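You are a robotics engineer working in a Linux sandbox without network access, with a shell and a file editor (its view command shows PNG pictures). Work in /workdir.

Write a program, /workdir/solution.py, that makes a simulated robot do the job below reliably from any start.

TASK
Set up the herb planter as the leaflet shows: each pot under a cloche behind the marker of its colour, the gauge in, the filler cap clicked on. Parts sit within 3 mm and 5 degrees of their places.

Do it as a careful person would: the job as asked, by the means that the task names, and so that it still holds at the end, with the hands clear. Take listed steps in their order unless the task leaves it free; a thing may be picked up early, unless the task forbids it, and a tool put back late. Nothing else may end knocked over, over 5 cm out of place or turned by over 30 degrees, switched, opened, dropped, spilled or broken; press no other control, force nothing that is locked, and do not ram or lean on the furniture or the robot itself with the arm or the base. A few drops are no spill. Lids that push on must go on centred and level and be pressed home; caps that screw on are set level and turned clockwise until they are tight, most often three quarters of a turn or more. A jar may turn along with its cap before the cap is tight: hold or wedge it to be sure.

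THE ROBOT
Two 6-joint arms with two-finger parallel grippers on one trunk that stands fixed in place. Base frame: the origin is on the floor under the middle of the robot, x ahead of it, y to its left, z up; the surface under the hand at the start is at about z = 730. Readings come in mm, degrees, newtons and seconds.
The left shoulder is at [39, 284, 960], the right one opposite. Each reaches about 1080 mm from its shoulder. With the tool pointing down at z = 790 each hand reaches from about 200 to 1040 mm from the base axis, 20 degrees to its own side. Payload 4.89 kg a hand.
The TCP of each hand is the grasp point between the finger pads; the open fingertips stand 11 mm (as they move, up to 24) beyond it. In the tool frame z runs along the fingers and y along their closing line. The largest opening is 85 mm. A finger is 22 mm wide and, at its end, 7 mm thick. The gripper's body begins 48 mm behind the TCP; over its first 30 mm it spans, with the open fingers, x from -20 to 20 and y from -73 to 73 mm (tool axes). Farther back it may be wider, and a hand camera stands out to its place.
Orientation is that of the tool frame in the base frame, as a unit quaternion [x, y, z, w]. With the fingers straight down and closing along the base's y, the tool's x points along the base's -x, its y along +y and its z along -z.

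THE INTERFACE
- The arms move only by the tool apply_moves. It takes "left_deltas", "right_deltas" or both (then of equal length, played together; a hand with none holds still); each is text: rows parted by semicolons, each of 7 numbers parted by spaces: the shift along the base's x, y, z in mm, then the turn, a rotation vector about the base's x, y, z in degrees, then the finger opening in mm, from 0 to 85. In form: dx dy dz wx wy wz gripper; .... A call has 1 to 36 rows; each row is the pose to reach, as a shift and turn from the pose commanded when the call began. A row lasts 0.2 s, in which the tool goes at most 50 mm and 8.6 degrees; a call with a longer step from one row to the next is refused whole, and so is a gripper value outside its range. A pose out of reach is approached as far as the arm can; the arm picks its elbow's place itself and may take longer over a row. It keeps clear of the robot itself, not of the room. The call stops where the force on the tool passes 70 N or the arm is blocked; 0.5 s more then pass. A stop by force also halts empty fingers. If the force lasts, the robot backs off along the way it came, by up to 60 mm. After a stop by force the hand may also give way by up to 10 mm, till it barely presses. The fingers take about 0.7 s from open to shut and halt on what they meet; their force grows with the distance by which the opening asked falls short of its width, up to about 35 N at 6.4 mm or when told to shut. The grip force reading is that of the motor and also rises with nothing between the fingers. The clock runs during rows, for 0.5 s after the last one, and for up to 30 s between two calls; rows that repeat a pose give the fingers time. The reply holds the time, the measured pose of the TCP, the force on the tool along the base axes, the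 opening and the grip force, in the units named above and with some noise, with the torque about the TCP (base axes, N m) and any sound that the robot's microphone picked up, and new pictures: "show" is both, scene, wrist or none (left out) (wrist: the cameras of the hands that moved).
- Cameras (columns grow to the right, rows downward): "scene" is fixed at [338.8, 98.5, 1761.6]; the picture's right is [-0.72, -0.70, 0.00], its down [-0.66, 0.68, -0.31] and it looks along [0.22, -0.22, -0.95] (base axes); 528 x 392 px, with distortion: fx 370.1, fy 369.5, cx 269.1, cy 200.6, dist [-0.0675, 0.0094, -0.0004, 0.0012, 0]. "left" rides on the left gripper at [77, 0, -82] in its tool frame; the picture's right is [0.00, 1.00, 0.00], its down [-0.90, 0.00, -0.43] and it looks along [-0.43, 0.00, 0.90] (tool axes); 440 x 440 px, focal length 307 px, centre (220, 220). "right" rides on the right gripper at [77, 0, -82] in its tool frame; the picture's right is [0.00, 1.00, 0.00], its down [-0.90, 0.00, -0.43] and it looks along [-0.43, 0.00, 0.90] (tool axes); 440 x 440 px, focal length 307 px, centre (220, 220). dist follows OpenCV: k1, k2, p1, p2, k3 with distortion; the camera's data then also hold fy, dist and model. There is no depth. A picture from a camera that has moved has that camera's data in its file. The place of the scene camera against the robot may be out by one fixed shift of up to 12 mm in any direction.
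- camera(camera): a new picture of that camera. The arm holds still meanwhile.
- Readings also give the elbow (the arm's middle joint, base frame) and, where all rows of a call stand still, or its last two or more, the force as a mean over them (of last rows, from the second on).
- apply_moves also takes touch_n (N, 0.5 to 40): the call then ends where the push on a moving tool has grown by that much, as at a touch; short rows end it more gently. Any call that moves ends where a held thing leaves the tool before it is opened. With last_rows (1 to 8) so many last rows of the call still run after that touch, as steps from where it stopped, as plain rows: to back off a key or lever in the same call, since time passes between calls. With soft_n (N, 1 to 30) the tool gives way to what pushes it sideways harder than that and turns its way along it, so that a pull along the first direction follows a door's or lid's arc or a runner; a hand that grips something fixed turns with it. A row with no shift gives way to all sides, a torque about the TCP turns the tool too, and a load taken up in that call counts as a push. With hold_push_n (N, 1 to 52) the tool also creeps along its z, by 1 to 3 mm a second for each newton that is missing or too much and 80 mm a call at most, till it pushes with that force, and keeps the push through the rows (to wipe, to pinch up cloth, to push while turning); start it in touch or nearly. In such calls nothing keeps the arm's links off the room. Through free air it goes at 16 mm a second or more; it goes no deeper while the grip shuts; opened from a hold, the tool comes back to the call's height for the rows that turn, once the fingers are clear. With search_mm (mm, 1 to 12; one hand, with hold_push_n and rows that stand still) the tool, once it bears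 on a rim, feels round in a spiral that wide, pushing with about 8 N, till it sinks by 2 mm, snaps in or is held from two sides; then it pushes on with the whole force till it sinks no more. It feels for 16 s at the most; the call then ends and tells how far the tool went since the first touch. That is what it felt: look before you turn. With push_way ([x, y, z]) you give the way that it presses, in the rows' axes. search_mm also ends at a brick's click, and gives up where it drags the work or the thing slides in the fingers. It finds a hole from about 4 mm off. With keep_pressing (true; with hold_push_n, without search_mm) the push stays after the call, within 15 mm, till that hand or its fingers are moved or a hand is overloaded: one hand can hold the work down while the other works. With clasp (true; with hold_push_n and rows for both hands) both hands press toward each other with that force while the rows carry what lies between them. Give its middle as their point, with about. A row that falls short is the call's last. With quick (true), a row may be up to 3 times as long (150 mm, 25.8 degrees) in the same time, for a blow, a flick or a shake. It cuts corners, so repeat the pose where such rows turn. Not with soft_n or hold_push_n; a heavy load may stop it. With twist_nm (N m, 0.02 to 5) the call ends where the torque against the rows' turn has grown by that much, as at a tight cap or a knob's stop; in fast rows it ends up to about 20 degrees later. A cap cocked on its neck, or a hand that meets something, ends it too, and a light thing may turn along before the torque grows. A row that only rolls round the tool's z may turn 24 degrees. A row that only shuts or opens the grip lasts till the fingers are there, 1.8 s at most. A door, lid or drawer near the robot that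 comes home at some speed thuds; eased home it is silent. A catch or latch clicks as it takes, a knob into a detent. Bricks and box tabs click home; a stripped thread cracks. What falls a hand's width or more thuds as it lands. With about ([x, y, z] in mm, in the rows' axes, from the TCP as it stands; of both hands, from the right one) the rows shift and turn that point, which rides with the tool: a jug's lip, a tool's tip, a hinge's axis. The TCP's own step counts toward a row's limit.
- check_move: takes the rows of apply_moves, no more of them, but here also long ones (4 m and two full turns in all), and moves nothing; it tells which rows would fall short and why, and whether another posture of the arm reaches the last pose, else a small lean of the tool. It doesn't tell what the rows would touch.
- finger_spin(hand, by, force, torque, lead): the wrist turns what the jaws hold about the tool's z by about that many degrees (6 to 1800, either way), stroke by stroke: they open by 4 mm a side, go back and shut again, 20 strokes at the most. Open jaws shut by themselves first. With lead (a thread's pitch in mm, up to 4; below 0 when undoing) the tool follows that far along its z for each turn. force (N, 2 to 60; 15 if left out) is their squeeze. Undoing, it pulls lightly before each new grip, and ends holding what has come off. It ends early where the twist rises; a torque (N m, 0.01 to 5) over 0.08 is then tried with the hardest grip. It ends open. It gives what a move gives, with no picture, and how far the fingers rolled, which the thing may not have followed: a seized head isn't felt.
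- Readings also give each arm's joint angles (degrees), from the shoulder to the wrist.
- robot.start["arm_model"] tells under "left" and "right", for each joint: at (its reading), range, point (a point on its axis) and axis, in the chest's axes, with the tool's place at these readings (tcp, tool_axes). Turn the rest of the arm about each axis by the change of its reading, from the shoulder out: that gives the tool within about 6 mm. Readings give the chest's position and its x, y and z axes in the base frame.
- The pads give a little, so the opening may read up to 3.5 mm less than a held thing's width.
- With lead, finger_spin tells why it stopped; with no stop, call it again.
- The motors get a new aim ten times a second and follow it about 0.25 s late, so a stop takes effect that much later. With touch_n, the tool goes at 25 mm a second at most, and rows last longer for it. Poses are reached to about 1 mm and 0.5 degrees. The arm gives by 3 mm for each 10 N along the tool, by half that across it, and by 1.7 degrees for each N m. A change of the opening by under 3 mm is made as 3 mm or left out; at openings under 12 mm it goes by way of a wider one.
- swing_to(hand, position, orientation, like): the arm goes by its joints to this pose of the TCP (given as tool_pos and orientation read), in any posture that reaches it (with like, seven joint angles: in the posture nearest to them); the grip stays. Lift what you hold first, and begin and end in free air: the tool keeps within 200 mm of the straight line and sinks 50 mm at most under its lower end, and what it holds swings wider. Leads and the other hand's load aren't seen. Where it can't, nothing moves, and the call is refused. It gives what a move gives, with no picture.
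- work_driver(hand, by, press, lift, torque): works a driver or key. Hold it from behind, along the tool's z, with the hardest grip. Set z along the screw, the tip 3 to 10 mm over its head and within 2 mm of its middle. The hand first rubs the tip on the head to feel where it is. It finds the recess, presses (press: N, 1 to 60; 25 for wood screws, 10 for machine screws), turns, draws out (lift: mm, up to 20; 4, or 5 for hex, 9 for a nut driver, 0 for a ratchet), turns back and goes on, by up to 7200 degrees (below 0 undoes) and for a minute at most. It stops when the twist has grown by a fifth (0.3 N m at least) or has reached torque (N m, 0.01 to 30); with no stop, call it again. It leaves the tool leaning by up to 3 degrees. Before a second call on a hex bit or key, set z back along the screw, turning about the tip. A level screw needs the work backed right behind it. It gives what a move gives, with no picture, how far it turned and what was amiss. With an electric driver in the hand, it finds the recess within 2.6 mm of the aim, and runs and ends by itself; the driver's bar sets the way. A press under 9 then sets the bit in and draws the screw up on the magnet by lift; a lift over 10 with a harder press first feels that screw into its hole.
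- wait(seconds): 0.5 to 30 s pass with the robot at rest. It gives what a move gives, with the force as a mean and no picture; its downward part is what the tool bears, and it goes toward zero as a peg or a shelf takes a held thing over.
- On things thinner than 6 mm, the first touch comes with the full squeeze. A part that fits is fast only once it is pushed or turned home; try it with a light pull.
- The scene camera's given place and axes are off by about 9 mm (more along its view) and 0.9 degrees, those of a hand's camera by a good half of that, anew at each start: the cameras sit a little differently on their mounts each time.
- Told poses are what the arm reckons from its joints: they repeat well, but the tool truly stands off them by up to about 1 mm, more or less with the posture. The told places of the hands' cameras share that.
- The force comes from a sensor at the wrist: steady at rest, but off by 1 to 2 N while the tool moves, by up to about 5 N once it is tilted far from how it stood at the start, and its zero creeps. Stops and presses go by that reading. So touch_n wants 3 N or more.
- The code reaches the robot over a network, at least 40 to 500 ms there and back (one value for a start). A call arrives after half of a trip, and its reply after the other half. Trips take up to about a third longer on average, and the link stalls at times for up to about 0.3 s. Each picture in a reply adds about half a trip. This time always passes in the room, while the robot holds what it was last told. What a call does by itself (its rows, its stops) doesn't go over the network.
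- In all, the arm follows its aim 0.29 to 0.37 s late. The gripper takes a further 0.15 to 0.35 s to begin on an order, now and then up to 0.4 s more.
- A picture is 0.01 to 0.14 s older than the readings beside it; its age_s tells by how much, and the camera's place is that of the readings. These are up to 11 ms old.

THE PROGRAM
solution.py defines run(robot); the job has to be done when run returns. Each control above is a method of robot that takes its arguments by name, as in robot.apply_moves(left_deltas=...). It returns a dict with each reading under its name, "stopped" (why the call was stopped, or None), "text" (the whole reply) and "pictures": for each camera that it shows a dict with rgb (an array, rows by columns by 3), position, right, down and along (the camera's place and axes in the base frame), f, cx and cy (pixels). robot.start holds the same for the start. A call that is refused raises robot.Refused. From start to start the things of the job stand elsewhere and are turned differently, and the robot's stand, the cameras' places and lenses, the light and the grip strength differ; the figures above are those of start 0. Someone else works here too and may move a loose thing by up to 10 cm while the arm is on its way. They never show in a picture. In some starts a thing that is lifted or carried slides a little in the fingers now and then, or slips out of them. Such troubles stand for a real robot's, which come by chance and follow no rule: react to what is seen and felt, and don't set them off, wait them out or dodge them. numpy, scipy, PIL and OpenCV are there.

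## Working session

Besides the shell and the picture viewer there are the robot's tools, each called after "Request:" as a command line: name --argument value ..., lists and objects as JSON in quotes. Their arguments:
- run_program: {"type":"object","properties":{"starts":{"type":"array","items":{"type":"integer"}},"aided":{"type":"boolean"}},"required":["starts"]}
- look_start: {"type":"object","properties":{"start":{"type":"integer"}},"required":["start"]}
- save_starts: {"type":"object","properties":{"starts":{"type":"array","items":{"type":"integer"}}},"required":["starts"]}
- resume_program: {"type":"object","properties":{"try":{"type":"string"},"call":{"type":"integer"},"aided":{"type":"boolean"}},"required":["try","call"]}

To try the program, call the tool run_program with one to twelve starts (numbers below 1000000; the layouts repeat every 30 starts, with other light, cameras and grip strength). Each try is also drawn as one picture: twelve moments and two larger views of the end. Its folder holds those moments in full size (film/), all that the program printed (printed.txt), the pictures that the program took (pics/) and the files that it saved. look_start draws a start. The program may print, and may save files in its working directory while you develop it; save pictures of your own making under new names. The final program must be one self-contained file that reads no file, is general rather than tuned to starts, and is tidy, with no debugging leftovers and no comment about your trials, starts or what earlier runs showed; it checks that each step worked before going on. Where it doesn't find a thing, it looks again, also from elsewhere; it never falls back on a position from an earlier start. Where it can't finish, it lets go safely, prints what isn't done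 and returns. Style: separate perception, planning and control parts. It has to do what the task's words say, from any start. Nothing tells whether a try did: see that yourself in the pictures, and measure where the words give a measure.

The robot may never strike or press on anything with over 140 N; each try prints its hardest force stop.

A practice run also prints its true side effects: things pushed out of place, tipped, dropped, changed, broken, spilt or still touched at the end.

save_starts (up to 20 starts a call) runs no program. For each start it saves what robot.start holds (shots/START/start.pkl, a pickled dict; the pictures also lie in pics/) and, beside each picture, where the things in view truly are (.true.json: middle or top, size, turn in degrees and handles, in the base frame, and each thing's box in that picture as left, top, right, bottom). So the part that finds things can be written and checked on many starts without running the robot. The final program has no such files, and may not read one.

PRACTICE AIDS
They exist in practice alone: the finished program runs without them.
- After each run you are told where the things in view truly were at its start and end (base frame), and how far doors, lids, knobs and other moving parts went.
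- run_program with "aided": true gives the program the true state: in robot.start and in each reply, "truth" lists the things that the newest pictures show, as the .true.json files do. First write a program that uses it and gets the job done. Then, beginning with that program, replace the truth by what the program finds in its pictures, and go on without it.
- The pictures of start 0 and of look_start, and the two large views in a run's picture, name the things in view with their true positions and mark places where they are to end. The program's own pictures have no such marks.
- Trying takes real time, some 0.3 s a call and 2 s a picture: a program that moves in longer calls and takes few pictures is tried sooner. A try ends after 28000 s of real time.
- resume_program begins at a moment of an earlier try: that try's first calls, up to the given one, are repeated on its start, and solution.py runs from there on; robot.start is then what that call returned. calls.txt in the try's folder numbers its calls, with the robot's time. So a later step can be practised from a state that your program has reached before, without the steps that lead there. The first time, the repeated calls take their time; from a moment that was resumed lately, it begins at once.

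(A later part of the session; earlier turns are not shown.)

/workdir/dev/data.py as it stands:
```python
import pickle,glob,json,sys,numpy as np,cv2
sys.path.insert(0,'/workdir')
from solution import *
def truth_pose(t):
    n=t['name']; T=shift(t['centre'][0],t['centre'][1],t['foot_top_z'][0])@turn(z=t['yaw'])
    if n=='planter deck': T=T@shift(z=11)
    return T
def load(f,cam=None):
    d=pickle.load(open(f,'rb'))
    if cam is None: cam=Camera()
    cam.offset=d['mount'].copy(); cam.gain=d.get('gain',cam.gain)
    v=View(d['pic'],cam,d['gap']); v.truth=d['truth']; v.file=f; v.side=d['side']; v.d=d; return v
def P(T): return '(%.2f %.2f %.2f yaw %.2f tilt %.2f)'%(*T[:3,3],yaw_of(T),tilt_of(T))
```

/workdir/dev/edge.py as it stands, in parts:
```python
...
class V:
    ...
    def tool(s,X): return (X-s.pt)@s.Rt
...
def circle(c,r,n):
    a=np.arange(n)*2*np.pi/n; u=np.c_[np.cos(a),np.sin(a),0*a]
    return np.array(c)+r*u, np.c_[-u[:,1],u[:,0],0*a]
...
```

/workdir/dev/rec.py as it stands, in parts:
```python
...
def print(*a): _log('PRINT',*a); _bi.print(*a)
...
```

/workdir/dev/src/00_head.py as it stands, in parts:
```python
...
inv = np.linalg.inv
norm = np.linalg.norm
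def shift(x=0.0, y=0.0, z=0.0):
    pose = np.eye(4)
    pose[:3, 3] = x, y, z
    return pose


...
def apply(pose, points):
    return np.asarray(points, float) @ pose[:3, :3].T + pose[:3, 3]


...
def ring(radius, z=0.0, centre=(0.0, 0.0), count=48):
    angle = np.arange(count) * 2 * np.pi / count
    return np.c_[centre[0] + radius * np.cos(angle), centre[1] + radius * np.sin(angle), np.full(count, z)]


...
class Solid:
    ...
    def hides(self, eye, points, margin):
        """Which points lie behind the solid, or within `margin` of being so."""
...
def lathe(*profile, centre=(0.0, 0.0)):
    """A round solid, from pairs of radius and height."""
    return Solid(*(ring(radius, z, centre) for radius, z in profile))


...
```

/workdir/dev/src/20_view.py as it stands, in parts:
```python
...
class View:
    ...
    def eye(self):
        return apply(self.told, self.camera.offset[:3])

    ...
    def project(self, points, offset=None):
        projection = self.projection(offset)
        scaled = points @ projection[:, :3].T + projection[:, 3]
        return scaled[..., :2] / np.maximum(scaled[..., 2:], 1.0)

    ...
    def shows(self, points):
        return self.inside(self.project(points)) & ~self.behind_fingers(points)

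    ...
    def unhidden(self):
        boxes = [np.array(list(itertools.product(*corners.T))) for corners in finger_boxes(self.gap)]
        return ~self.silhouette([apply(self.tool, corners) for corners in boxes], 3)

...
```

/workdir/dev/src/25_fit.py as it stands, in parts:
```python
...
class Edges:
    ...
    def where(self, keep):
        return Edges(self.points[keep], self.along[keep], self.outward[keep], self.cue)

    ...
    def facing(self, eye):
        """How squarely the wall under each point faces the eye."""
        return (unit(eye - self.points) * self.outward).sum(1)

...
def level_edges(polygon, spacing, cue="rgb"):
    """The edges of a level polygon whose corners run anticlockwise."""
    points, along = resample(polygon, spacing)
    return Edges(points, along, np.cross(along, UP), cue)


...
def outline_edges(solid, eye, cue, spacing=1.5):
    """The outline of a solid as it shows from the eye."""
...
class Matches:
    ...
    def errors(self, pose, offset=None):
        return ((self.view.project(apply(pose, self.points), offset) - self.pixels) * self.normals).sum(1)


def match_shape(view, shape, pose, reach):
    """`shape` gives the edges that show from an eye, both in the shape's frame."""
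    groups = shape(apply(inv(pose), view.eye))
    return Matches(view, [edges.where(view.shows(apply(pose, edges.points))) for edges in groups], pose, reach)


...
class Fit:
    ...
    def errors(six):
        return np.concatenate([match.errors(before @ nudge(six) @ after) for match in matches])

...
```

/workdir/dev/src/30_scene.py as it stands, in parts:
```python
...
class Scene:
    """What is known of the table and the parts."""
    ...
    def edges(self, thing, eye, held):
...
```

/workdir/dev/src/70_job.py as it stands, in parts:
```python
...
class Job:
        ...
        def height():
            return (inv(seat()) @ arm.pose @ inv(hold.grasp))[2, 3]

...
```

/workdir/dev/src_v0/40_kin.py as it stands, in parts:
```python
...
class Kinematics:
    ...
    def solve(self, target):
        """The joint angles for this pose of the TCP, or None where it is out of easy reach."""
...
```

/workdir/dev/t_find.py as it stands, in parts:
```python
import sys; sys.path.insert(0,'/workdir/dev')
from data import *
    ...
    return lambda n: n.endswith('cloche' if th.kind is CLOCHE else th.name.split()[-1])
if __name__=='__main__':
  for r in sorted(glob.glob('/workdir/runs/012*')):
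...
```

```bash
cd /workdir && sed -n '268,535p' runs/013_start29/log.txt | grep -v "look v" | cut -c1-170 | awk 'NR<=130'
```

```text
[355 595s] PRINT the blue pot: the hand cannot get at its seat
[358 599s]    fit the blue pot [84] (703.0 -480.9 740.0 yaw -0.1 tilt 0.6) 0.66/97 err [ 0.1 -0.2 -0. ]
[358 599s]    fit cloche 1 [84] (695.1 -605.6 740.0 yaw 0.0 tilt 0.0) 1.00/49 err [ 0.1 -0.6 -0. ]
[360 601s]    fit the blue pot [84, 85] (703.0 -480.8 740.0 yaw -0.1 tilt 0.6) 0.64/200 err [ 0.2 -0.  -0. ]
[369 615s]    held the blue pot change [-1.  -0.5  3.7] [-0.2 -0.5 -0. ] 0.83/139 err [-1.1 -0.3  3.7]
[369 615s] PRINT the blue pot: the hand cannot get at its seat
[371 619s] ===== the red marker
[376 629s]    fit the red marker [87] (623.7 121.3 741.0 yaw -0.3 tilt 0.0) 0.91/71 err [ 0.7 -0.7  0.5] yaw -0.3
[378 632s]    fit the red marker [87, 88] (623.4 121.7 741.0 yaw 0.1 tilt 0.0) 0.97/150 err [ 0.4 -0.3  0.5] yaw 0.1
[387 645s]    held the red marker change [0.1 0.1 0.9] [-0.1 -0.2 -0. ] 0.32/8 err [0.4 0.1 1.4] yaw 0.1
[391 653s]    TRUE red basil marker [376.0, 70.0, 860.0] yaw -90.0 tilt 0
[391 653s]    held the red marker change [ 0.  -0.3  0.3] [-0.   0.3  0. ] 1.00/25 err [0.3 0.2 0.7] yaw 0.2
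[391 653s]    fit the deck [90] (419.2 -21.2 792.0 yaw -89.5 tilt 0.0) 0.94/104 err [ 0.2 -0.2  0.5] yaw 0.5
[394 656s]    TRUE red basil marker [377.0, 71.0, 834.0] yaw -89.0 tilt 1
[394 656s]    held the red marker change [-0.7  0.  -0. ] [ 0.   0.6 -0. ] 0.92/24 err [-0.2  0.7  0.5] yaw -0.3 ttilt 1
[394 656s]    fit the deck [91] (419.3 -21.3 792.0 yaw -89.5 tilt 0.0) 0.92/77 err [ 0.3 -0.3  0.5] yaw 0.5
[400 666s]    STOP stopped in row 6 (left hand): the force on the tool changed by as much as was asked; the c  (377.0 74.1 837.8 yaw -89.3 tilt 14.6) [-1.1 -0.5  1.1] gap
[400 666s]    release at [-0.1  0.5  0.5] tilt 0.2 F [-1.1 -0.5  1.1]
[405 673s]    TRUE red basil marker [377.0, 70.0, 811.0] yaw -89.0 tilt 0
[405 673s]    fit the deck [92] (419.4 -21.5 792.0 yaw -89.5 tilt 0.0) 0.95/271 err [0.4 0.5 0.5] yaw 0.5
[405 673s]    fit the red marker [92] (377.3 69.9 793.0 yaw -89.5 tilt 0.0) 1.00/78 err [ 0.3 -0.1  0.5] yaw -0.5
[405 673s] ===== the yellow marker
[408 678s]    fit the yellow marker [93] (668.5 122.3 741.0 yaw -2.1 tilt 0.0) 0.85/66 err [0.5 0.3 0.5] yaw -2.1
[410 681s]    fit the yellow marker [93, 94] (668.8 121.7 741.0 yaw -0.8 tilt 0.0) 0.85/133 err [ 0.8 -0.3  0.5] yaw -0.8
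[419 693s]    held the yellow marker change [ 0.6 -0.1 -0.7] [ 0.  -0.3  0. ] 1.00/25 err [ 1.3  0.2 -1.2] yaw 0.2
[423 702s]    TRUE yellow chives marker [377.0, -5.0, 863.0] yaw -90.0 tilt 0
[423 702s]    held the yellow marker change [-0.2 -0.1  0.1] [-0.  -0.7 -0. ] 1.00/26 err [ 0.2 -0.1  0.5] yaw 0.3
[423 702s]    fit the deck [96] (419.3 -21.1 792.0 yaw -89.5 tilt 0.0) 0.82/107 err [0.3 0.9 0.5] yaw 0.5
[426 705s]    TRUE yellow chives marker [377.0, -6.0, 834.0] yaw -89.0 tilt 1
[426 705s]    held the yellow marker change [-0.  -0.1  0.5] [-0.1 -0.6 -0. ] 1.00/26 err [-0.3  0.8  1. ] yaw -0.2 ttilt 1
[426 705s]    fit the deck [97] (419.4 -20.9 792.0 yaw -89.4 tilt 0.0) 0.81/84 err [0.4 1.1 0.5] yaw 0.6
[432 714s]    STOP stopped in row 5 (left hand): the force on the tool changed by as much as was asked; the c  (377.4 -7.1 838.1 yaw -89.0 tilt 1.7) [-0.4  0.1  1.1] gap 
[432 714s]    release at [0.6 0.2 1.1] tilt 0.1 F [-0.4  0.1  1.1]
[437 721s]    TRUE yellow chives marker [377.0, -6.0, 811.0] yaw -89.0 tilt 0
[437 721s]    fit the deck [98] (419.4 -21.5 792.0 yaw -89.5 tilt 0.0) 0.87/217 err [0.4 0.5 0.5] yaw 0.5
[437 721s]    fit the yellow marker [98] (376.9 -6.4 793.0 yaw -90.1 tilt 0.0) 0.76/59 err [-0.1 -0.4  0.5] yaw -1.1
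[437 721s] ===== the blue marker
[440 726s]    fit the blue marker [99] (578.5 121.5 741.0 yaw -0.5 tilt 0.0) 1.00/78 err [ 0.5 -0.5  0.5] yaw -0.5
[442 728s]    fit the blue marker [99, 100] (578.5 121.6 741.0 yaw 0.0 tilt 0.0) 1.00/156 err [ 0.5 -0.4  0.5] yaw 0.0
[451 741s]    held the blue marker change [ 0.5 -0.3  0.6] [-0.1 -0.5  0. ] 1.00/26 err [0.8 0.3 0.1] yaw 0.0
[455 750s]    TRUE blue parsley marker [378.0, -82.0, 863.0] yaw -89.0 tilt 0
[455 750s]    held the blue marker change [-0.2 -0.1  0.3] [-0.1 -0.1 -0. ] 1.00/26 err [ 0.2 -0.2  0.6] yaw -0.6
[455 750s]    fit the deck [102] (419.3 -21.7 792.0 yaw -89.4 tilt 0.0) 0.86/123 err [0.3 0.3 0.5] yaw 0.6
[458 753s]    TRUE blue parsley marker [378.0, -82.0, 834.0] yaw -89.0 tilt 0
[458 753s]    held the blue marker change [-0.3 -0.1  0.6] [-0.1 -0.1 -0. ] 1.00/26 err [0.  0.8 0.7] yaw -0.2
[458 753s]    fit the deck [103] (419.3 -21.1 792.0 yaw -89.5 tilt 0.0) 0.80/79 err [0.3 0.9 0.5] yaw 0.5
[464 762s]    STOP stopped in row 5 (left hand): the force on the tool changed by as much as was asked; the c  (378.1 -82.8 837.0 yaw -89.5 tilt 0.2) [-0.8  0.8  0.9] gap
[464 762s]    release at [-0.2  0.4  0.9] tilt 0.2 F [-0.8  0.8  0.9]
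[469 769s]    TRUE blue parsley marker [378.0, -82.0, 811.0] yaw -90.0 tilt 0
[469 769s]    fit the deck [104] (419.6 -21.4 792.0 yaw -89.5 tilt 0.0) 0.81/166 err [0.6 0.6 0.5] yaw 0.5
[469 769s]    fit the blue marker [104] (378.2 -82.1 793.0 yaw -89.5 tilt 0.0) 1.00/78 err [ 0.2 -0.1  0.5] yaw 0.5
[469 769s] ===== the gauge
[471 774s]    fit the gauge [105] (735.4 121.4 740.0 yaw -30.0 tilt 0.0) 1.00/49 err [ 0.4 -0.6  0.5]
[473 776s]    fit the gauge [105, 106] (735.5 121.3 740.0 yaw -30.0 tilt 0.0) 1.00/100 err [ 0.5 -0.7  0.5]
[480 786s]    held the gauge change [-1.3  0.   0.4] [0.  0.8 0. ] 0.33/25 err [ 0.1 -0.   0.9]
[484 796s]    TRUE water gauge [400.0, -138.0, 887.0] yaw -149.0 tilt 0
[484 796s]    held the gauge change [-1.4 -0.3  2.8] [-0.1 -1.6 -0. ] 0.93/68 err [0.6 2.  3. ]
[484 796s]    fit the deck [108] (419.2 -21.5 792.0 yaw -89.4 tilt 0.0) 0.89/116 err [0.2 0.5 0.5] yaw 0.6
[487 799s]    TRUE water gauge [400.0, -141.0, 849.0] yaw -150.0 tilt 2
[487 799s]    held the gauge change [-4.4 -0.2 -1. ] [-0.1  3.9  0. ] 0.78/59 err [0.2 3.4 1.7] ttilt 2
[487 799s]    fit the deck [109] (418.9 -21.6 792.0 yaw -89.4 tilt 0.0) 0.95/105 err [-0.1  0.4  0.5] yaw 0.6
[491 804s]    STOP stopped in row 5 (left hand): the force on the tool changed by as much as was asked; the c  (400.8 -140.8 888.0 yaw -89.7 tilt 2.1) [-1.1  0.   1.1] ga
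[493 806s]    held the gauge change [ 0.3 -0.   0.2] [-0.  -0.3 -0. ] 0.76/57 err [-0.3  3.9  1.9] ttilt 2
[493 806s]    fit the deck [110] (419.1 -21.4 792.0 yaw -89.5 tilt 0.0) 0.94/103 err [0.1 0.6 0.5] yaw 0.5
[497 811s]    STOP stopped in row 6 (left hand): the force on the tool changed by as much as was asked; the c  (400.5 -141.4 887.9 yaw -89.3 tilt 2.3) [-1.3  0.1  0.2] ga
[499 812s]    held the gauge change [1.  0.  0.2] [-0.  -0.9 -0. ] 0.75/56 err [0.3 2.9 1.8] ttilt 2
[499 812s]    fit the deck [111] (419.2 -21.6 792.0 yaw -89.5 tilt 0.0) 0.93/102 err [0.2 0.4 0.5] yaw 0.5
[503 818s]    STOP stopped in row 5 (left hand): the force on the tool changed by as much as was asked; the c  (401.6 -141.8 888.2 yaw -89.2 tilt 1.5) [-1.1  0.2  0.7] ga
[503 818s] PRINT the gauge: it does not go into its seat
[510 833s]    TRUE water gauge [432.0, -96.0, 798.0] yaw 165.0 tilt 89
[510 833s]    fit the gauge [112] (400.3 -140.3 801.9 yaw 45.8 tilt 0.4) 0.12/6 err [-31.5 -44.1  47.4] ttilt 89
[510 833s]    fit the gauge [112] (432.2 -75.5 740.0 yaw 0.0 tilt 0.0) 0.46/23 err [  0.2  20.5 -14.5] ttilt 89
[510 833s] PRINT the gauge: the gauge is not where it was
[514 838s]    fit the gauge [114] (426.9 -69.5 740.0 yaw 0.0 tilt 0.0) 0.45/23 err [ -5.1  26.5 -14.5] ttilt 89
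[514 838s]    fit the gauge [113] (429.3 -71.7 740.0 yaw -0.0 tilt 0.0) 0.50/25 err [ -2.7  24.3 -14.5] ttilt 89
[514 838s]    fit the gauge [114] (308.9 74.7 740.0 yaw 0.0 tilt 0.0) 0.00/0 err [-123.1  170.7  -14.5] ttilt 89
[514 838s]    fit the gauge [113] (308.9 74.7 740.0 yaw 0.0 tilt 0.0) 0.00/0 err [-123.1  170.7  -14.5] ttilt 89
[535 875s]    fit the gauge [118] (426.8 -74.3 740.0 yaw 0.0 tilt 0.0) 0.67/33 err [ -5.2  21.7 -14.5] ttilt 89
[535 875s]    fit the gauge [122] (430.8 -76.7 740.0 yaw 0.0 tilt 0.0) 0.58/29 err [ -1.2  19.3 -14.5] ttilt 89
[535 875s]    fit the gauge [120] (1069.1 -767.3 740.0 yaw -0.0 tilt 0.0) 0.53/27 err [ 637.1 -671.3  -14.5] ttilt 89
[535 875s]    fit the gauge [121] (1058.0 -762.0 740.0 yaw 0.0 tilt 0.0) 0.00/0 err [ 626.  -666.   -14.5] ttilt 89
[535 875s]    fit the gauge [117] (1065.4 -42.8 740.0 yaw -0.0 tilt 0.0) 0.78/38 err [633.4  53.2 -14.5] ttilt 89
[535 875s]    fit the gauge [116] (1062.0 -42.0 740.0 yaw 0.0 tilt 0.0) 0.00/0 err [630.   54.  -14.5] ttilt 89
[535 875s]    fit the gauge [117] (992.4 -43.5 740.0 yaw -0.0 tilt 0.0) 0.39/19 err [560.4  52.5 -14.5] ttilt 89
[535 875s]    fit the gauge [116] (986.0 -44.0 740.0 yaw 0.0 tilt 0.0) 0.00/0 err [554.   52.  -14.5] ttilt 89
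[535 875s]    fit the gauge [117] (1065.8 -64.7 740.0 yaw 0.0 tilt 0.0) 0.69/34 err [633.8  31.3 -14.5] ttilt 89
[535 875s]    fit the gauge [121] (1066.0 -72.0 740.0 yaw 0.0 tilt 0.0) 0.00/0 err [634.   24.  -14.5] ttilt 89
[537 878s]    fit the gauge [123] (431.9 -74.7 740.0 yaw 45.0 tilt 0.0) 0.40/21 err [ -0.1  21.3 -14.5] ttilt 89
[537 878s]    fit the gauge [123] (432.5 -74.9 740.0 yaw 0.0 tilt 0.0) 0.33/17 err [  0.5  21.1 -14.5] ttilt 89
[537 878s] PRINT the gauge: the gauge is not where it was
[541 883s]    fit the gauge [125] (428.6 -64.8 740.0 yaw -0.0 tilt 0.0) 0.57/29 err [ -3.4  31.2 -14.5] ttilt 89
[541 883s]    fit the gauge [124] (431.3 -66.4 740.0 yaw 0.0 tilt 0.0) 0.49/25 err [ -0.7  29.6 -14.5] ttilt 89
[543 887s]    fit the gauge [126] (428.5 -59.1 740.0 yaw 60.0 tilt 0.0) 0.12/6 err [ -3.5  36.9 -14.5] ttilt 89
[543 887s]    fit the gauge [126] (435.2 -75.6 740.0 yaw -0.0 tilt 0.0) 0.46/22 err [  3.2  20.4 -14.5] ttilt 89
[543 887s] PRINT the gauge: the gauge is not where it was
[547 892s]    fit the gauge [128] (429.0 -65.1 740.0 yaw 0.0 tilt 0.0) 0.65/33 err [ -3.   30.9 -14.5] ttilt 89
[547 892s]    fit the gauge [127] (431.5 -66.0 740.0 yaw 0.0 tilt 0.0) 0.54/28 err [ -0.5  30.  -14.5] ttilt 89
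[549 896s]    fit the gauge [129] (430.1 -61.2 740.0 yaw 60.0 tilt 0.0) 0.15/8 err [ -1.9  34.8 -14.5] ttilt 89
[549 896s]    fit the gauge [129] (435.3 -75.1 740.0 yaw -0.0 tilt 0.0) 0.44/21 err [  3.3  20.9 -14.5] ttilt 89
[549 896s] PRINT the gauge: the gauge is not where it was
[549 896s] ===== cloche 1
[551 901s]    fit cloche 1 [130] (695.2 -605.3 740.0 yaw -15.0 tilt 0.0) 1.00/49 err [ 0.2 -0.3 -0. ]
[551 901s]    fit the blue pot [130] (703.3 -481.1 740.0 yaw 0.0 tilt 0.6) 0.82/130 err [ 0.4 -0.4  0. ]
[551 901s]    fit cloche 2 [130] (790.2 -605.4 740.0 yaw 0.0 tilt 0.0) 1.00/50 err [ 0.2 -0.4 -0. ]
[551 901s]    fit cloche 3 [130] (600.1 -605.2 740.0 yaw 0.0 tilt 0.0) 1.00/49 err [ 0.1 -0.2 -0. ]
[553 903s]    fit cloche 1 [130, 131] (695.2 -605.3 740.0 yaw -15.0 tilt 0.0) 1.00/98 err [ 0.2 -0.3 -0. ]
[562 916s]    held cloche 1 change [ 1.5 -0.   0.2] [-0.  -1.3 -0. ] 1.00/28 err [ 0.9 -0.   0.2]
[567 929s]    TRUE cloche [428.0, 70.0, 883.0] yaw 15.0 tilt 0
[567 929s]    held cloche 1 change [1.3 0.  0.2] [-0.  -1.1 -0. ] 0.89/25 err [ 0.1  0.8 -0.2]
[567 929s]    fit the deck [133] (419.0 -21.6 792.0 yaw -89.9 tilt 0.0) 0.67/75 err [0.  0.4 0.5] yaw 0.1
[570 933s]    TRUE cloche [429.0, 70.0, 851.0] yaw 15.0 tilt 1
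[570 933s]    held cloche 1 change [1.4 0.  0. ] [-0.  -1.1 -0. ] 1.00/28 err [0.  1.2 0.4] ttilt 1
[570 933s]    fit the deck [134] (419.0 -21.6 792.0 yaw -89.8 tilt 0.0) 0.61/62 err [-0.   0.4  0.5] yaw 0.2
[574 938s]    STOP stopped in row 5 (right hand): the force on the tool changed by as much as was asked; the   (428.7 72.4 897.6 yaw 90.0 tilt 2.5) [ 0.7 -0.6  0.5] gap 1
[576 940s]    held cloche 1 change [ 1.2 -0.  -0. ] [-0. -1. -0.] 1.00/28 err [-0.3  1.9  0. ] ttilt 2
[576 940s]    fit the deck [135] (419.1 -21.5 792.0 yaw -89.8 tilt 0.0) 0.64/65 err [0.1 0.5 0.5] yaw 0.2
[580 944s]    STOP stopped in row 3 (right hand): the force on the tool changed by as much as was asked; the   (429.1 72.6 897.8 yaw 90.0 tilt 2.8) [1.1 0.2 0.4] gap 17.6
[582 946s]    held cloche 1 change [ 1.3 -0.  -0.1] [-0. -1. -0.] 0.93/27 err [0.2 2.7 0.4] ttilt 3
[582 946s]    fit the deck [136] (419.1 -21.6 792.0 yaw -89.8 tilt 0.0) 0.65/65 err [0.1 0.4 0.5] yaw 0.2
[586 951s]    STOP stopped in row 3 (right hand): the force on the tool changed by as much as was asked; the   (428.6 71.9 898.5 yaw 90.6 tilt 4.5) [ 0.8 -0.2  0.6] gap 1
[586 951s] PRINT cloche 1: it does not go into its seat
[593 966s]    TRUE cloche [428.0, 71.0, 830.0] yaw 17.0 tilt 0
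[593 966s]    fit cloche 1 [137] (431.1 69.4 740.0 yaw -44.5 tilt 0.6) 0.20/10 err [  3.2  -1.2 -52. ]
[593 966s] PRINT cloche 1: cloche 1 is not where it was
[616 1000s] PRINT cloche 1: it is nowhere to be seen
[620 1009s]    fit cloche 1 [148] (431.1 69.3 740.0 yaw -44.5 tilt 0.6) 0.22/11 err [  3.3  -1.4 -52. ]
[620 1009s] PRINT cloche 1: cloche 1 is not where it was
[642 1043s] PRINT cloche 1: it is nowhere to be seen
[642 1043s] ===== cloche 2
[645 1049s]    fit cloche 2 [159] (790.1 -605.2 740.0 yaw -15.0 tilt 0.0) 1.00/49 err [ 0.1 -0.2 -0. ]
```

```bash
cd /workdir
cat > dev/ov.py <<'E'
"""overlay: python dev/ov.py run out scale n:thing[:held|seat] ..."""
import sys; sys.path.insert(0,'/workdir/dev')
from data import *
def scene_of(v):
    s=Scene()
    for t in s.things:
        for n,p,d in v.d['things']:
            if n==t.name: t.pose,t.done=p,d
    return s
def draw(img,v,groups,pose,S,x0,y0,col=(255,0,255)):
    for e in groups:
        e=e.where(v.shows(apply(pose,e.points)))
        for p in v.project(apply(pose,e.points)): cv2.circle(img,(int(round((p[0]-x0+.5)*S)),int(round((p[1]-y0+.5)*S))),1,col,-1)
def crop(v,c,R,S):
    x0,y0=int(c[0]-R),int(c[1]-R)
    big=cv2.copyMakeBorder(v.raw,300,300,300,300,0)
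    return cv2.resize(big[y0+300:y0+300+2*R,x0+300:x0+300+2*R],None,fx=S,fy=S,interpolation=cv2.INTER_CUBIC),x0,y0
def montage(ims,cols,out):
    while len(ims)%cols: ims.append(np.zeros_like(ims[0]))
    cv2.imwrite(out,np.vstack([np.hstack(ims[i:i+cols]) for i in range(0,len(ims),cols)])[...,::-1])
if __name__=='__main__':
    run,out,R,S,cols=sys.argv[1],sys.argv[2],int(sys.argv[3]),int(sys.argv[4]),int(sys.argv[5]); ims=[]
    for a in sys.argv[6:]:
        n,name=a.split(':')[:2]; v=load('%s/v%03d.pkl'%(run,int(n))); s=scene_of(v)
        th=[t for t in s.things if name in t.name][0]
        held=v.d['hold'] and v.d['hold'][0]==th.name
        pose=v.tool@inv(v.d['hold'][1]) if held else th.pose
        c=v.project(apply(pose,np.vstack([p.corners for p in th.kind.solids]).mean(0)))
        img,x0,y0=crop(v,c,R,S)
        draw(img,v,s.edges(th,apply(inv(pose),v.eye),bool(held)),pose,S,x0,y0)
        cv2.putText(img,a,(4,14),0,0.5,(255,255,255),1); ims.append(img)
    montage(ims,cols,out)
E
python dev/ov.py runs/013_start29 /tmp/o.png 70 3 3 "34:red pot" "35:red pot" "36:red pot" "37:red pot" "39:red pot" "71:yellow pot" "72:blue pot" "73:blue pot" "74:blue pot"
```

```text
(no output)
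```

View /tmp/o.png

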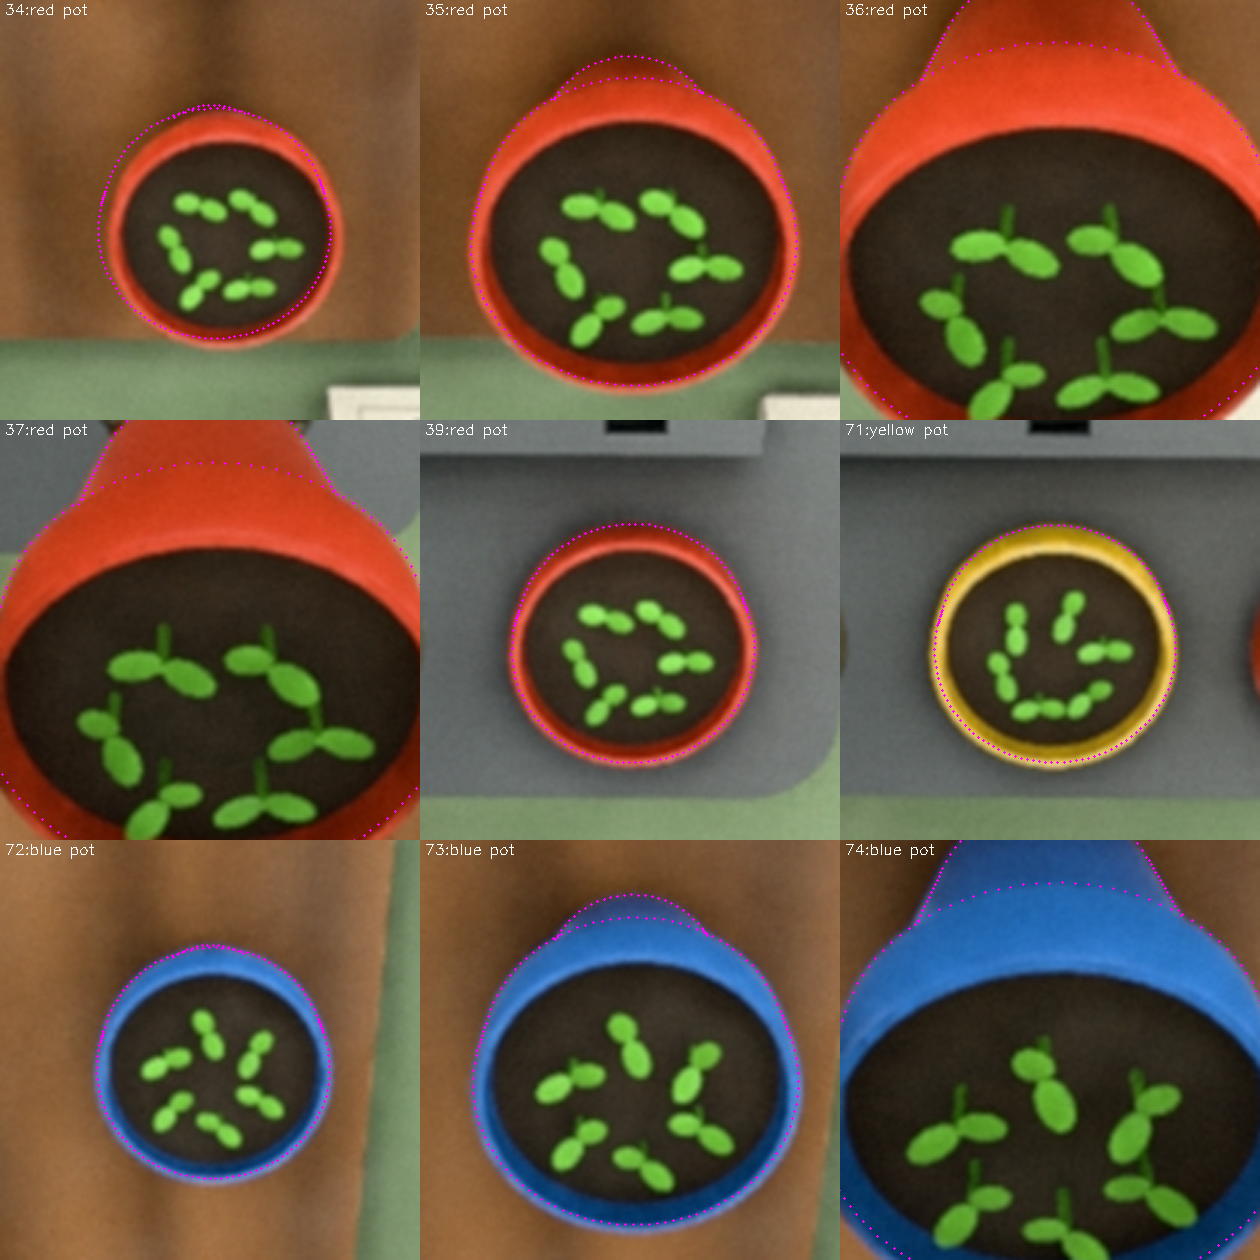

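```bash
cd /workdir && python dev/ov.py runs/013_start29 /tmp/o.png 52 3 4 "106:gauge" "107:gauge" "108:gauge" "109:gauge" "131:cloche 1" "132:cloche 1" "133:cloche 1" "134:cloche 1" "88:red marker" "89:red marker" "90:red marker" "91:red marker" "29:cap" "30:cap" "31:cap" "32:cap"; python - <<'E'
import pickle
d=pickle.load(open('/workdir/runs/013_start29/v003.pkl','rb'))
for t in d['truth']: print(t['name'],t['size'],t.get('foot_top_z'))
E
```

```text
planter trough [290.0, 110.0, 58.0] [730.0, 788.0]
planter deck [290.0, 110.0, 27.0] [740.0, 767.0]
red basil pot [56.0, 56.0, 56.0] [740.0, 796.0]
red basil marker [34.0, 3.0, 37.0] [741.0, 778.0]
cloche [65.0, 65.0, 76.0] [740.0, 816.0]
yellow chives pot [56.0, 56.0, 56.0] [740.0, 796.0]
yellow chives marker [34.0, 3.0, 37.0] [741.0, 778.0]
cloche [65.0, 65.0, 76.0] [740.0, 816.0]
blue parsley pot [56.0, 56.0, 56.0] [740.0, 796.0]
blue parsley marker [34.0, 3.0, 37.0] [741.0, 778.0]
cloche [65.0, 65.0, 76.0] [740.0, 816.0]
water gauge [18.0, 18.0, 87.0] [740.0, 827.0]
filler cap [30.0, 30.0, 17.0] [740.0, 757.0]
planter deck board [240.0, 300.0, 40.0] [730.0, 770.0]
herb pot board [240.0, 300.0, 10.0] [730.0, 740.0]
```

View /tmp/o.png

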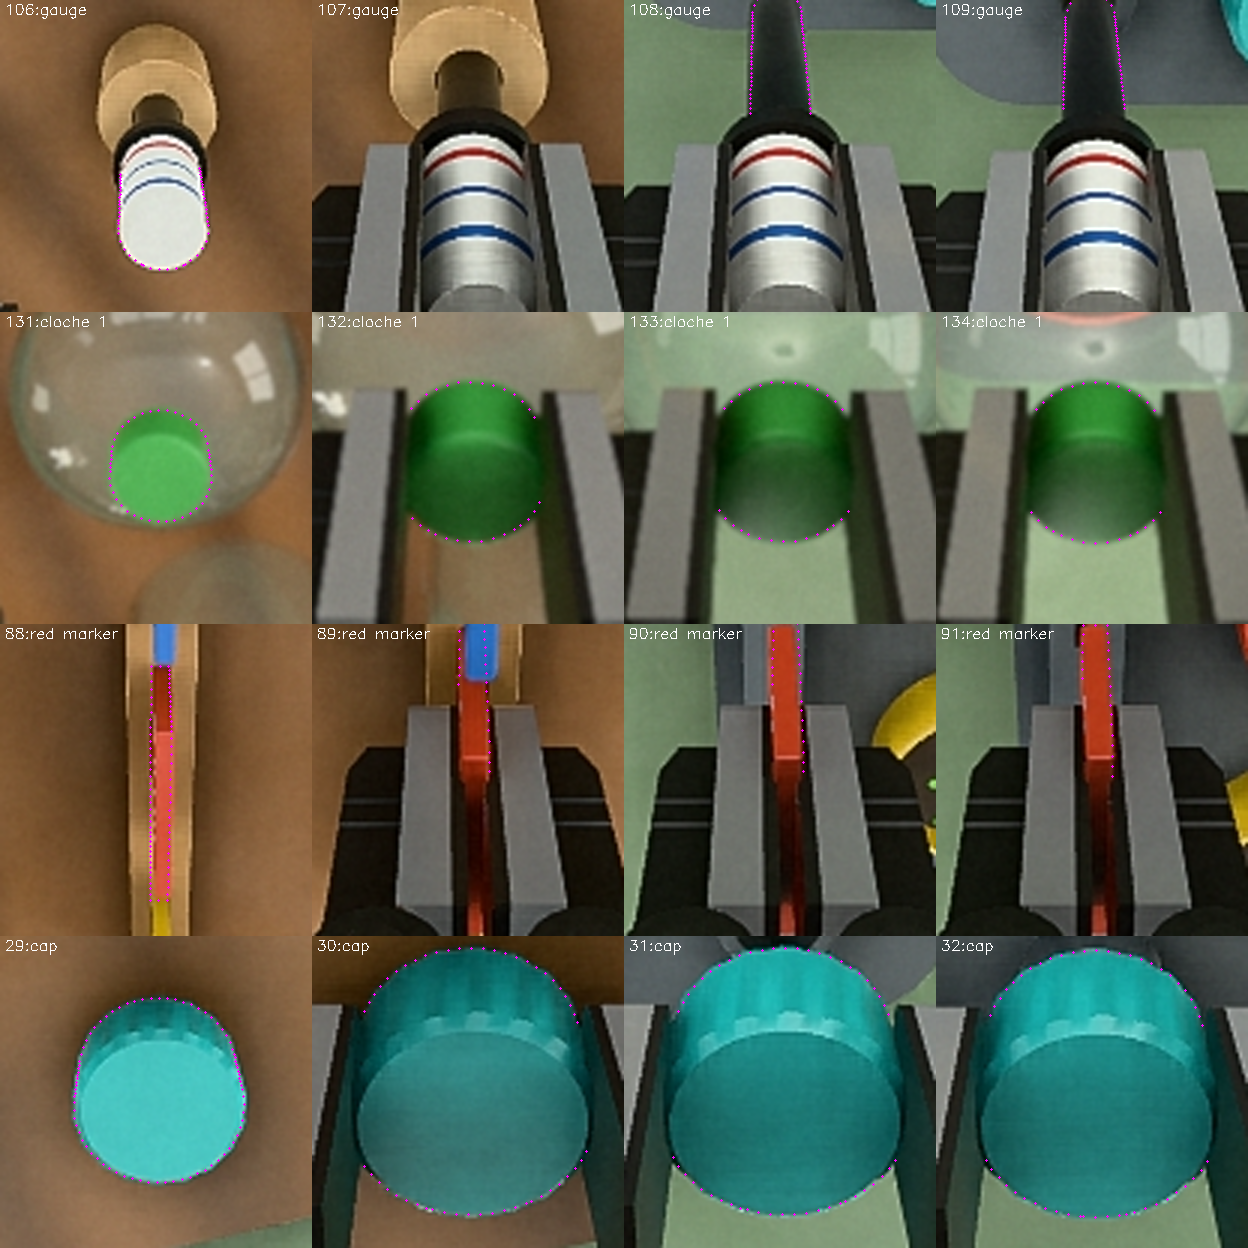

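```bash
cd /workdir && grep -n "^\[\(69\|7[0-9]\|8[0-5]\|113\|119\|125\) " runs/013_start29/log.txt | cut -c1-260; sed -n '66,86p' runs/013_start29/calls.txt | cut -c1-200; python - <<'E'
import sys; sys.path.insert(0,'/workdir/dev')
from ov import *
ims=[]
for n in (19,26,18,27):
    v=load('/workdir/runs/013_start29/v%03d.pkl'%n); ims.append(cv2.resize(v.raw,None,fx=1.4,fy=1.4))
montage(ims,2,'/tmp/o.png')
E
```

```text
88:[69 130s] look v019 left (493.1 -20.4 878.4 yaw -90.3 tilt 0.3) gap 11.9
89:[69 130s]    TRUE planter deck [535.0, -20.0, 854.0] yaw -90.0 tilt 0
90:[69 130s]    held the deck change [ 0.1 -0.  -0.2] [-0.3 -0.  -0.1] 0.90/63 err [ 0.3 -0.2 -0.4] yaw -0.3
91:[69 130s]    fit the trough [19] (419.8 -20.0 730.0 yaw -89.6 tilt 0.0) 1.00/26 err [0.8 2.  0. ] yaw 0.4
92:[75 140s]    STOP stopped in row 9 (left hand): the force on the tool changed by as much as was asked; the c  (377.3 -20.9 823.3 yaw -89.7 tilt 0.8) [ 0.2  0.2 -0.5] gap 11.9
93:[80 147s]    STOP stopped in row 9 (left hand): the force on the tool changed by as much as was asked; the c  (378.1 -21.6 823.0 yaw -89.5 tilt 0.7) [ 0.  -0.2 -0.9] gap 11.9
94:[85 154s]    STOP stopped in row 9 (left hand): the force on the tool changed by as much as was asked; the c  (377.3 -21.5 822.2 yaw -89.6 tilt 0.5) [-0.2 -0.6 -0.6] gap 11.9
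95:[85 154s] PRINT the deck: it does not go into its seat
108:[113 204s] look v026 right (493.1 -19.0 878.8 yaw 90.5 tilt 0.8) gap 11.9
109:[113 204s]    held the deck change [ 0.1  0.  -0.1] [ 0.  -0.1 -0.1] 0.94/80 err [ 0.3 -0.   0.5] yaw -0.5 ttilt 1
110:[113 204s]    fit the trough [26] (419.4 -20.0 730.0 yaw -89.9 tilt 0.0) 1.00/20 err [0.4 2.  0. ] yaw 0.1
111:[119 215s]    STOP stopped in row 7 (right hand): the force on the tool changed by as much as was asked; the   (377.2 -19.8 825.0 yaw 90.2 tilt 0.7) [ 0.3 -0.1 -1. ] gap 11.9
112:[125 223s]    STOP stopped in row 4 (right hand): the force on the tool changed by as much as was asked; the   (377.1 -21.1 820.7 yaw 90.2 tilt 0.7) [-0.6 -0.3  0.6] gap 11.9
113:[125 223s]    release at [ 1.2 -0.2  1.7] tilt 0.2 F [-0.6 -0.3  0.6]
66 123.9 s apply_moves
67 125.5 s apply_moves
68 129.7 s apply_moves
69 129.8 s camera
70 132.4 s apply_moves
71 134.2 s apply_moves
72 135.3 s apply_moves
73 136.5 s apply_moves
74 137.7 s apply_moves
75 140.1 s apply_moves
76 141.2 s apply_moves
77 142.4 s apply_moves
78 143.6 s apply_moves
79 144.7 s apply_moves
80 147.3 s apply_moves
81 148.4 s apply_moves
82 149.6 s apply_moves
83 150.7 s apply_moves
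84 151.9 s apply_moves
85 154.3 s apply_moves
86 156.1 s apply_moves
```

View /tmp/o.png

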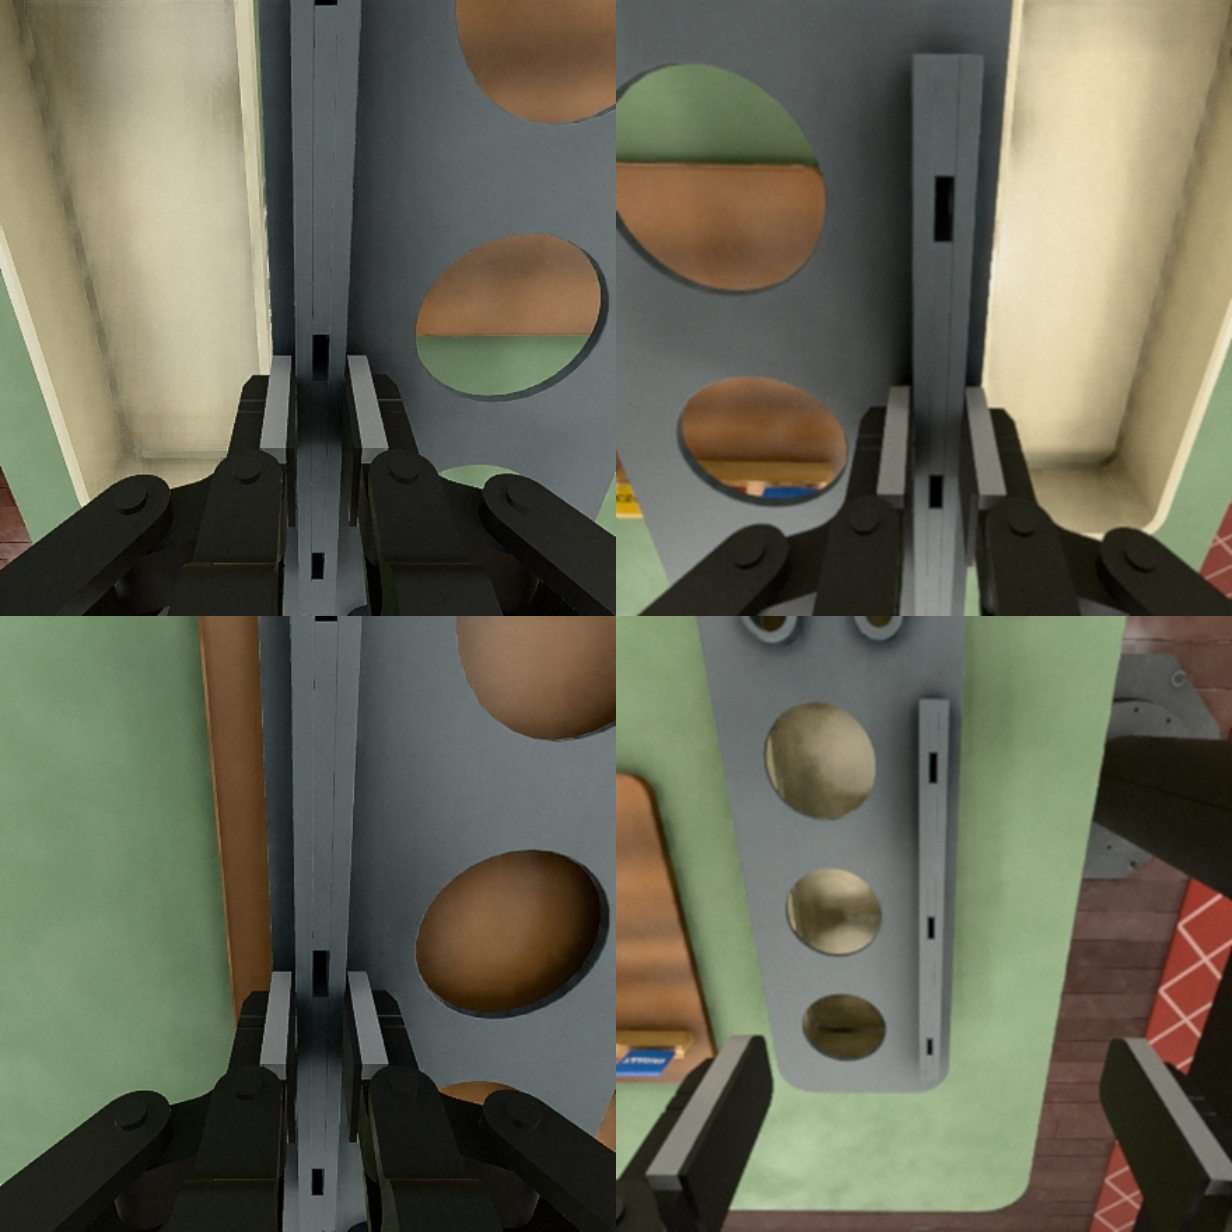

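```bash
cd /workdir && cat > dev/shapefit.py <<'E'
import sys; sys.path.insert(0,'/workdir/dev')
from ov import *
run='/workdir/runs/013_start29/'
def pot(p):
    rc,zb,zt,rnd,r0,r1,ri,zi=p
    pieces=[lathe((rc,zb),(rc,zt-rnd),(rc-rnd*.3,zt-rnd*.3),(rc-rnd,zt)),lathe((r0,0),(r1,zb))]
    def shape(eye,seated=False,col='red'):
        out=[]
        a=outline_edges(pieces[0],eye,col)
        if not seated:
            far=a.points+1.4*a.outward; far=far+(far-eye)
            a=a.where(~pieces[1].hides(eye,far,0.5))
            out.append(outline_edges(pieces[1],eye,col).unhidden(eye,pieces))
        out.append(a)
        e=level_edges(ring(ri,zt-zi),2.0,'dark'); out.append(e.where(e.facing(eye)>0.1))
        return out
    return shape
groups=[('red pot',[34,35,36,37,38]),('yellow pot',[66,67,68,69,70]),('blue pot',[72,73,74]),('blue pot',[75,76,77]),('red pot',[39]),('yellow pot',[71])]
data=[]
for gi,(name,ns) in enumerate(groups):
    vs=[load(run+'v%03d.pkl'%n) for n in ns]
    base=[t for t in scene_of(vs[-1] if len(vs)==1 else vs[2]).things if name in t.name][0].pose
    for k,v in enumerate(vs):
        T=base if k<3 else v.tool@inv(vs[2].tool)@base
        data.append((gi,k>=2,v,T,len(vs)==1,name.split()[0]))
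p0=np.array([28,42,56,0.8,19,24.5,26,0.2]); x=np.r_[p0,np.zeros(len(groups)*4)]
def poseof(x,gi,held,T):
    d=x[8+gi*4:12+gi*4]; return T@shift(d[0]+held*d[2],d[1]+held*d[3],0)
for it,reach in enumerate((4,3,2,2,1.5,1.5)):
    ms=[match_shape(v,lambda eye:pot(x[:8])(eye,s,c),poseof(x,gi,h,T),reach) for gi,h,v,T,s,c in data]
    def res(x):
        out=[]; sh=pot(x[:8])
        for m,(gi,h,v,T,s,c) in zip(ms,data):
            Tp=poseof(x,gi,h,T); g=sh(apply(inv(Tp),v.eye),s,c)
            pts=np.vstack([e.points for e in g]); px=v.project(apply(Tp,pts))
            j=np.argmin(norm(m.points[:,None]-pts[None],axis=2),1)
            out.append(((px[j]-m.pixels)*m.normals).sum(1))
        return np.concatenate(out+[0.3*x[8:],0.2*(x[:8]-p0)])
    r=res(x); J=np.array([(res(x+0.15*e)-res(x-0.15*e))/0.3 for e in np.eye(len(x))]).T; w=1/(1+(r/0.6)**2)
    x=x-np.linalg.solve(J.T@(w[:,None]*J),J.T@(w*r))
    print(x[:8].round(2),np.median(abs(r)).round(2),['%.2f'%((abs(m.errors(poseof(x,d[0],d[1],d[3])))<1).sum()/m.sought) for m,d in zip(ms,data)])
print(x[8:].reshape(-1,4).round(1))
E
python dev/shapefit.py
```

```text
[28.29 41.51 56.34  2.11 19.34 24.91 25.73  1.04] 0.63 ['0.96', '0.97', '0.88', '0.90', '0.83', '0.43', '0.43', '0.53', '0.66', '0.63', '0.95', '0.96', '0.77', '0.94', '0.98', '0.81', '0.91', '0.71']
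[28.35 41.42 56.46  2.4  19.45 25.09 25.83  0.9 ] 0.32 ['0.98', '1.00', '0.98', '0.98', '0.94', '0.52', '0.45', '0.86', '0.94', '0.91', '1.00', '0.99', '0.99', '0.97', '0.99', '0.98', '1.00', '0.79']
[28.38 41.47 56.55  2.55 19.49 25.16 25.88  0.9 ] 0.25 ['0.98', '0.99', '0.97', '0.98', '0.92', '0.52', '0.46', '0.89', '0.95', '0.95', '1.00', '0.98', '0.99', '0.97', '0.99', '0.99', '1.00', '0.86']
[28.39 41.49 56.6   2.65 19.51 25.16 25.9   0.95] 0.23 ['0.98', '0.99', '0.96', '0.98', '0.95', '0.51', '0.46', '0.90', '0.98', '0.96', '1.00', '0.99', '0.99', '0.97', '0.99', '0.98', '1.00', '0.85']
[28.38 41.52 56.57  2.58 19.51 25.19 25.91  0.9 ] 0.22 ['0.98', '0.99', '0.95', '0.98', '0.94', '0.49', '0.46', '0.93', '0.99', '0.97', '1.00', '0.99', '0.99', '0.97', '0.99', '0.99', '1.00', '0.86']
[28.41 41.43 56.61  2.79 19.57 25.18 25.94  1.02] 0.22 ['0.98', '0.99', '0.93', '0.97', '0.94', '0.49', '0.48', '0.90', '0.98', '0.96', '1.00', '0.99', '0.99', '0.97', '0.99', '0.99', '1.00', '0.86']
[[ 0.5  0.1  0.3  0.3]
 [ 0.7  0.2  1.2  0.3]
 [ 0.7  0.1  0.2 -0.2]
 [ 0.7  0.1  0.5 -0.2]
 [ 0.5 -0.1  0.   0. ]
 [ 1.  -0.3  0.   0. ]]
```

```bash
cd /workdir && cat >> dev/shapefit.py <<'E'
ims=[]
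for m,(gi,h,v,T,s,c) in zip(ms,data):
    if c!='yellow' or len(ims)>3: continue
    Tp=poseof(x,gi,h,T); img,x0,y0=crop(v,v.project(apply(Tp,(0,0,45))),75,4)
    e=m.errors(Tp)
    for p,q in zip(m.pixels,e): cv2.circle(img,(int((p[0]-x0+.5)*4),int((p[1]-y0+.5)*4)),1,(255,0,255) if abs(q)<1 else (0,255,255),-1)
    ims.append(img)
montage(ims[:2],2,'/tmp/o.png')
E
python dev/shapefit.py >/dev/null
```

```text
(no output)
```

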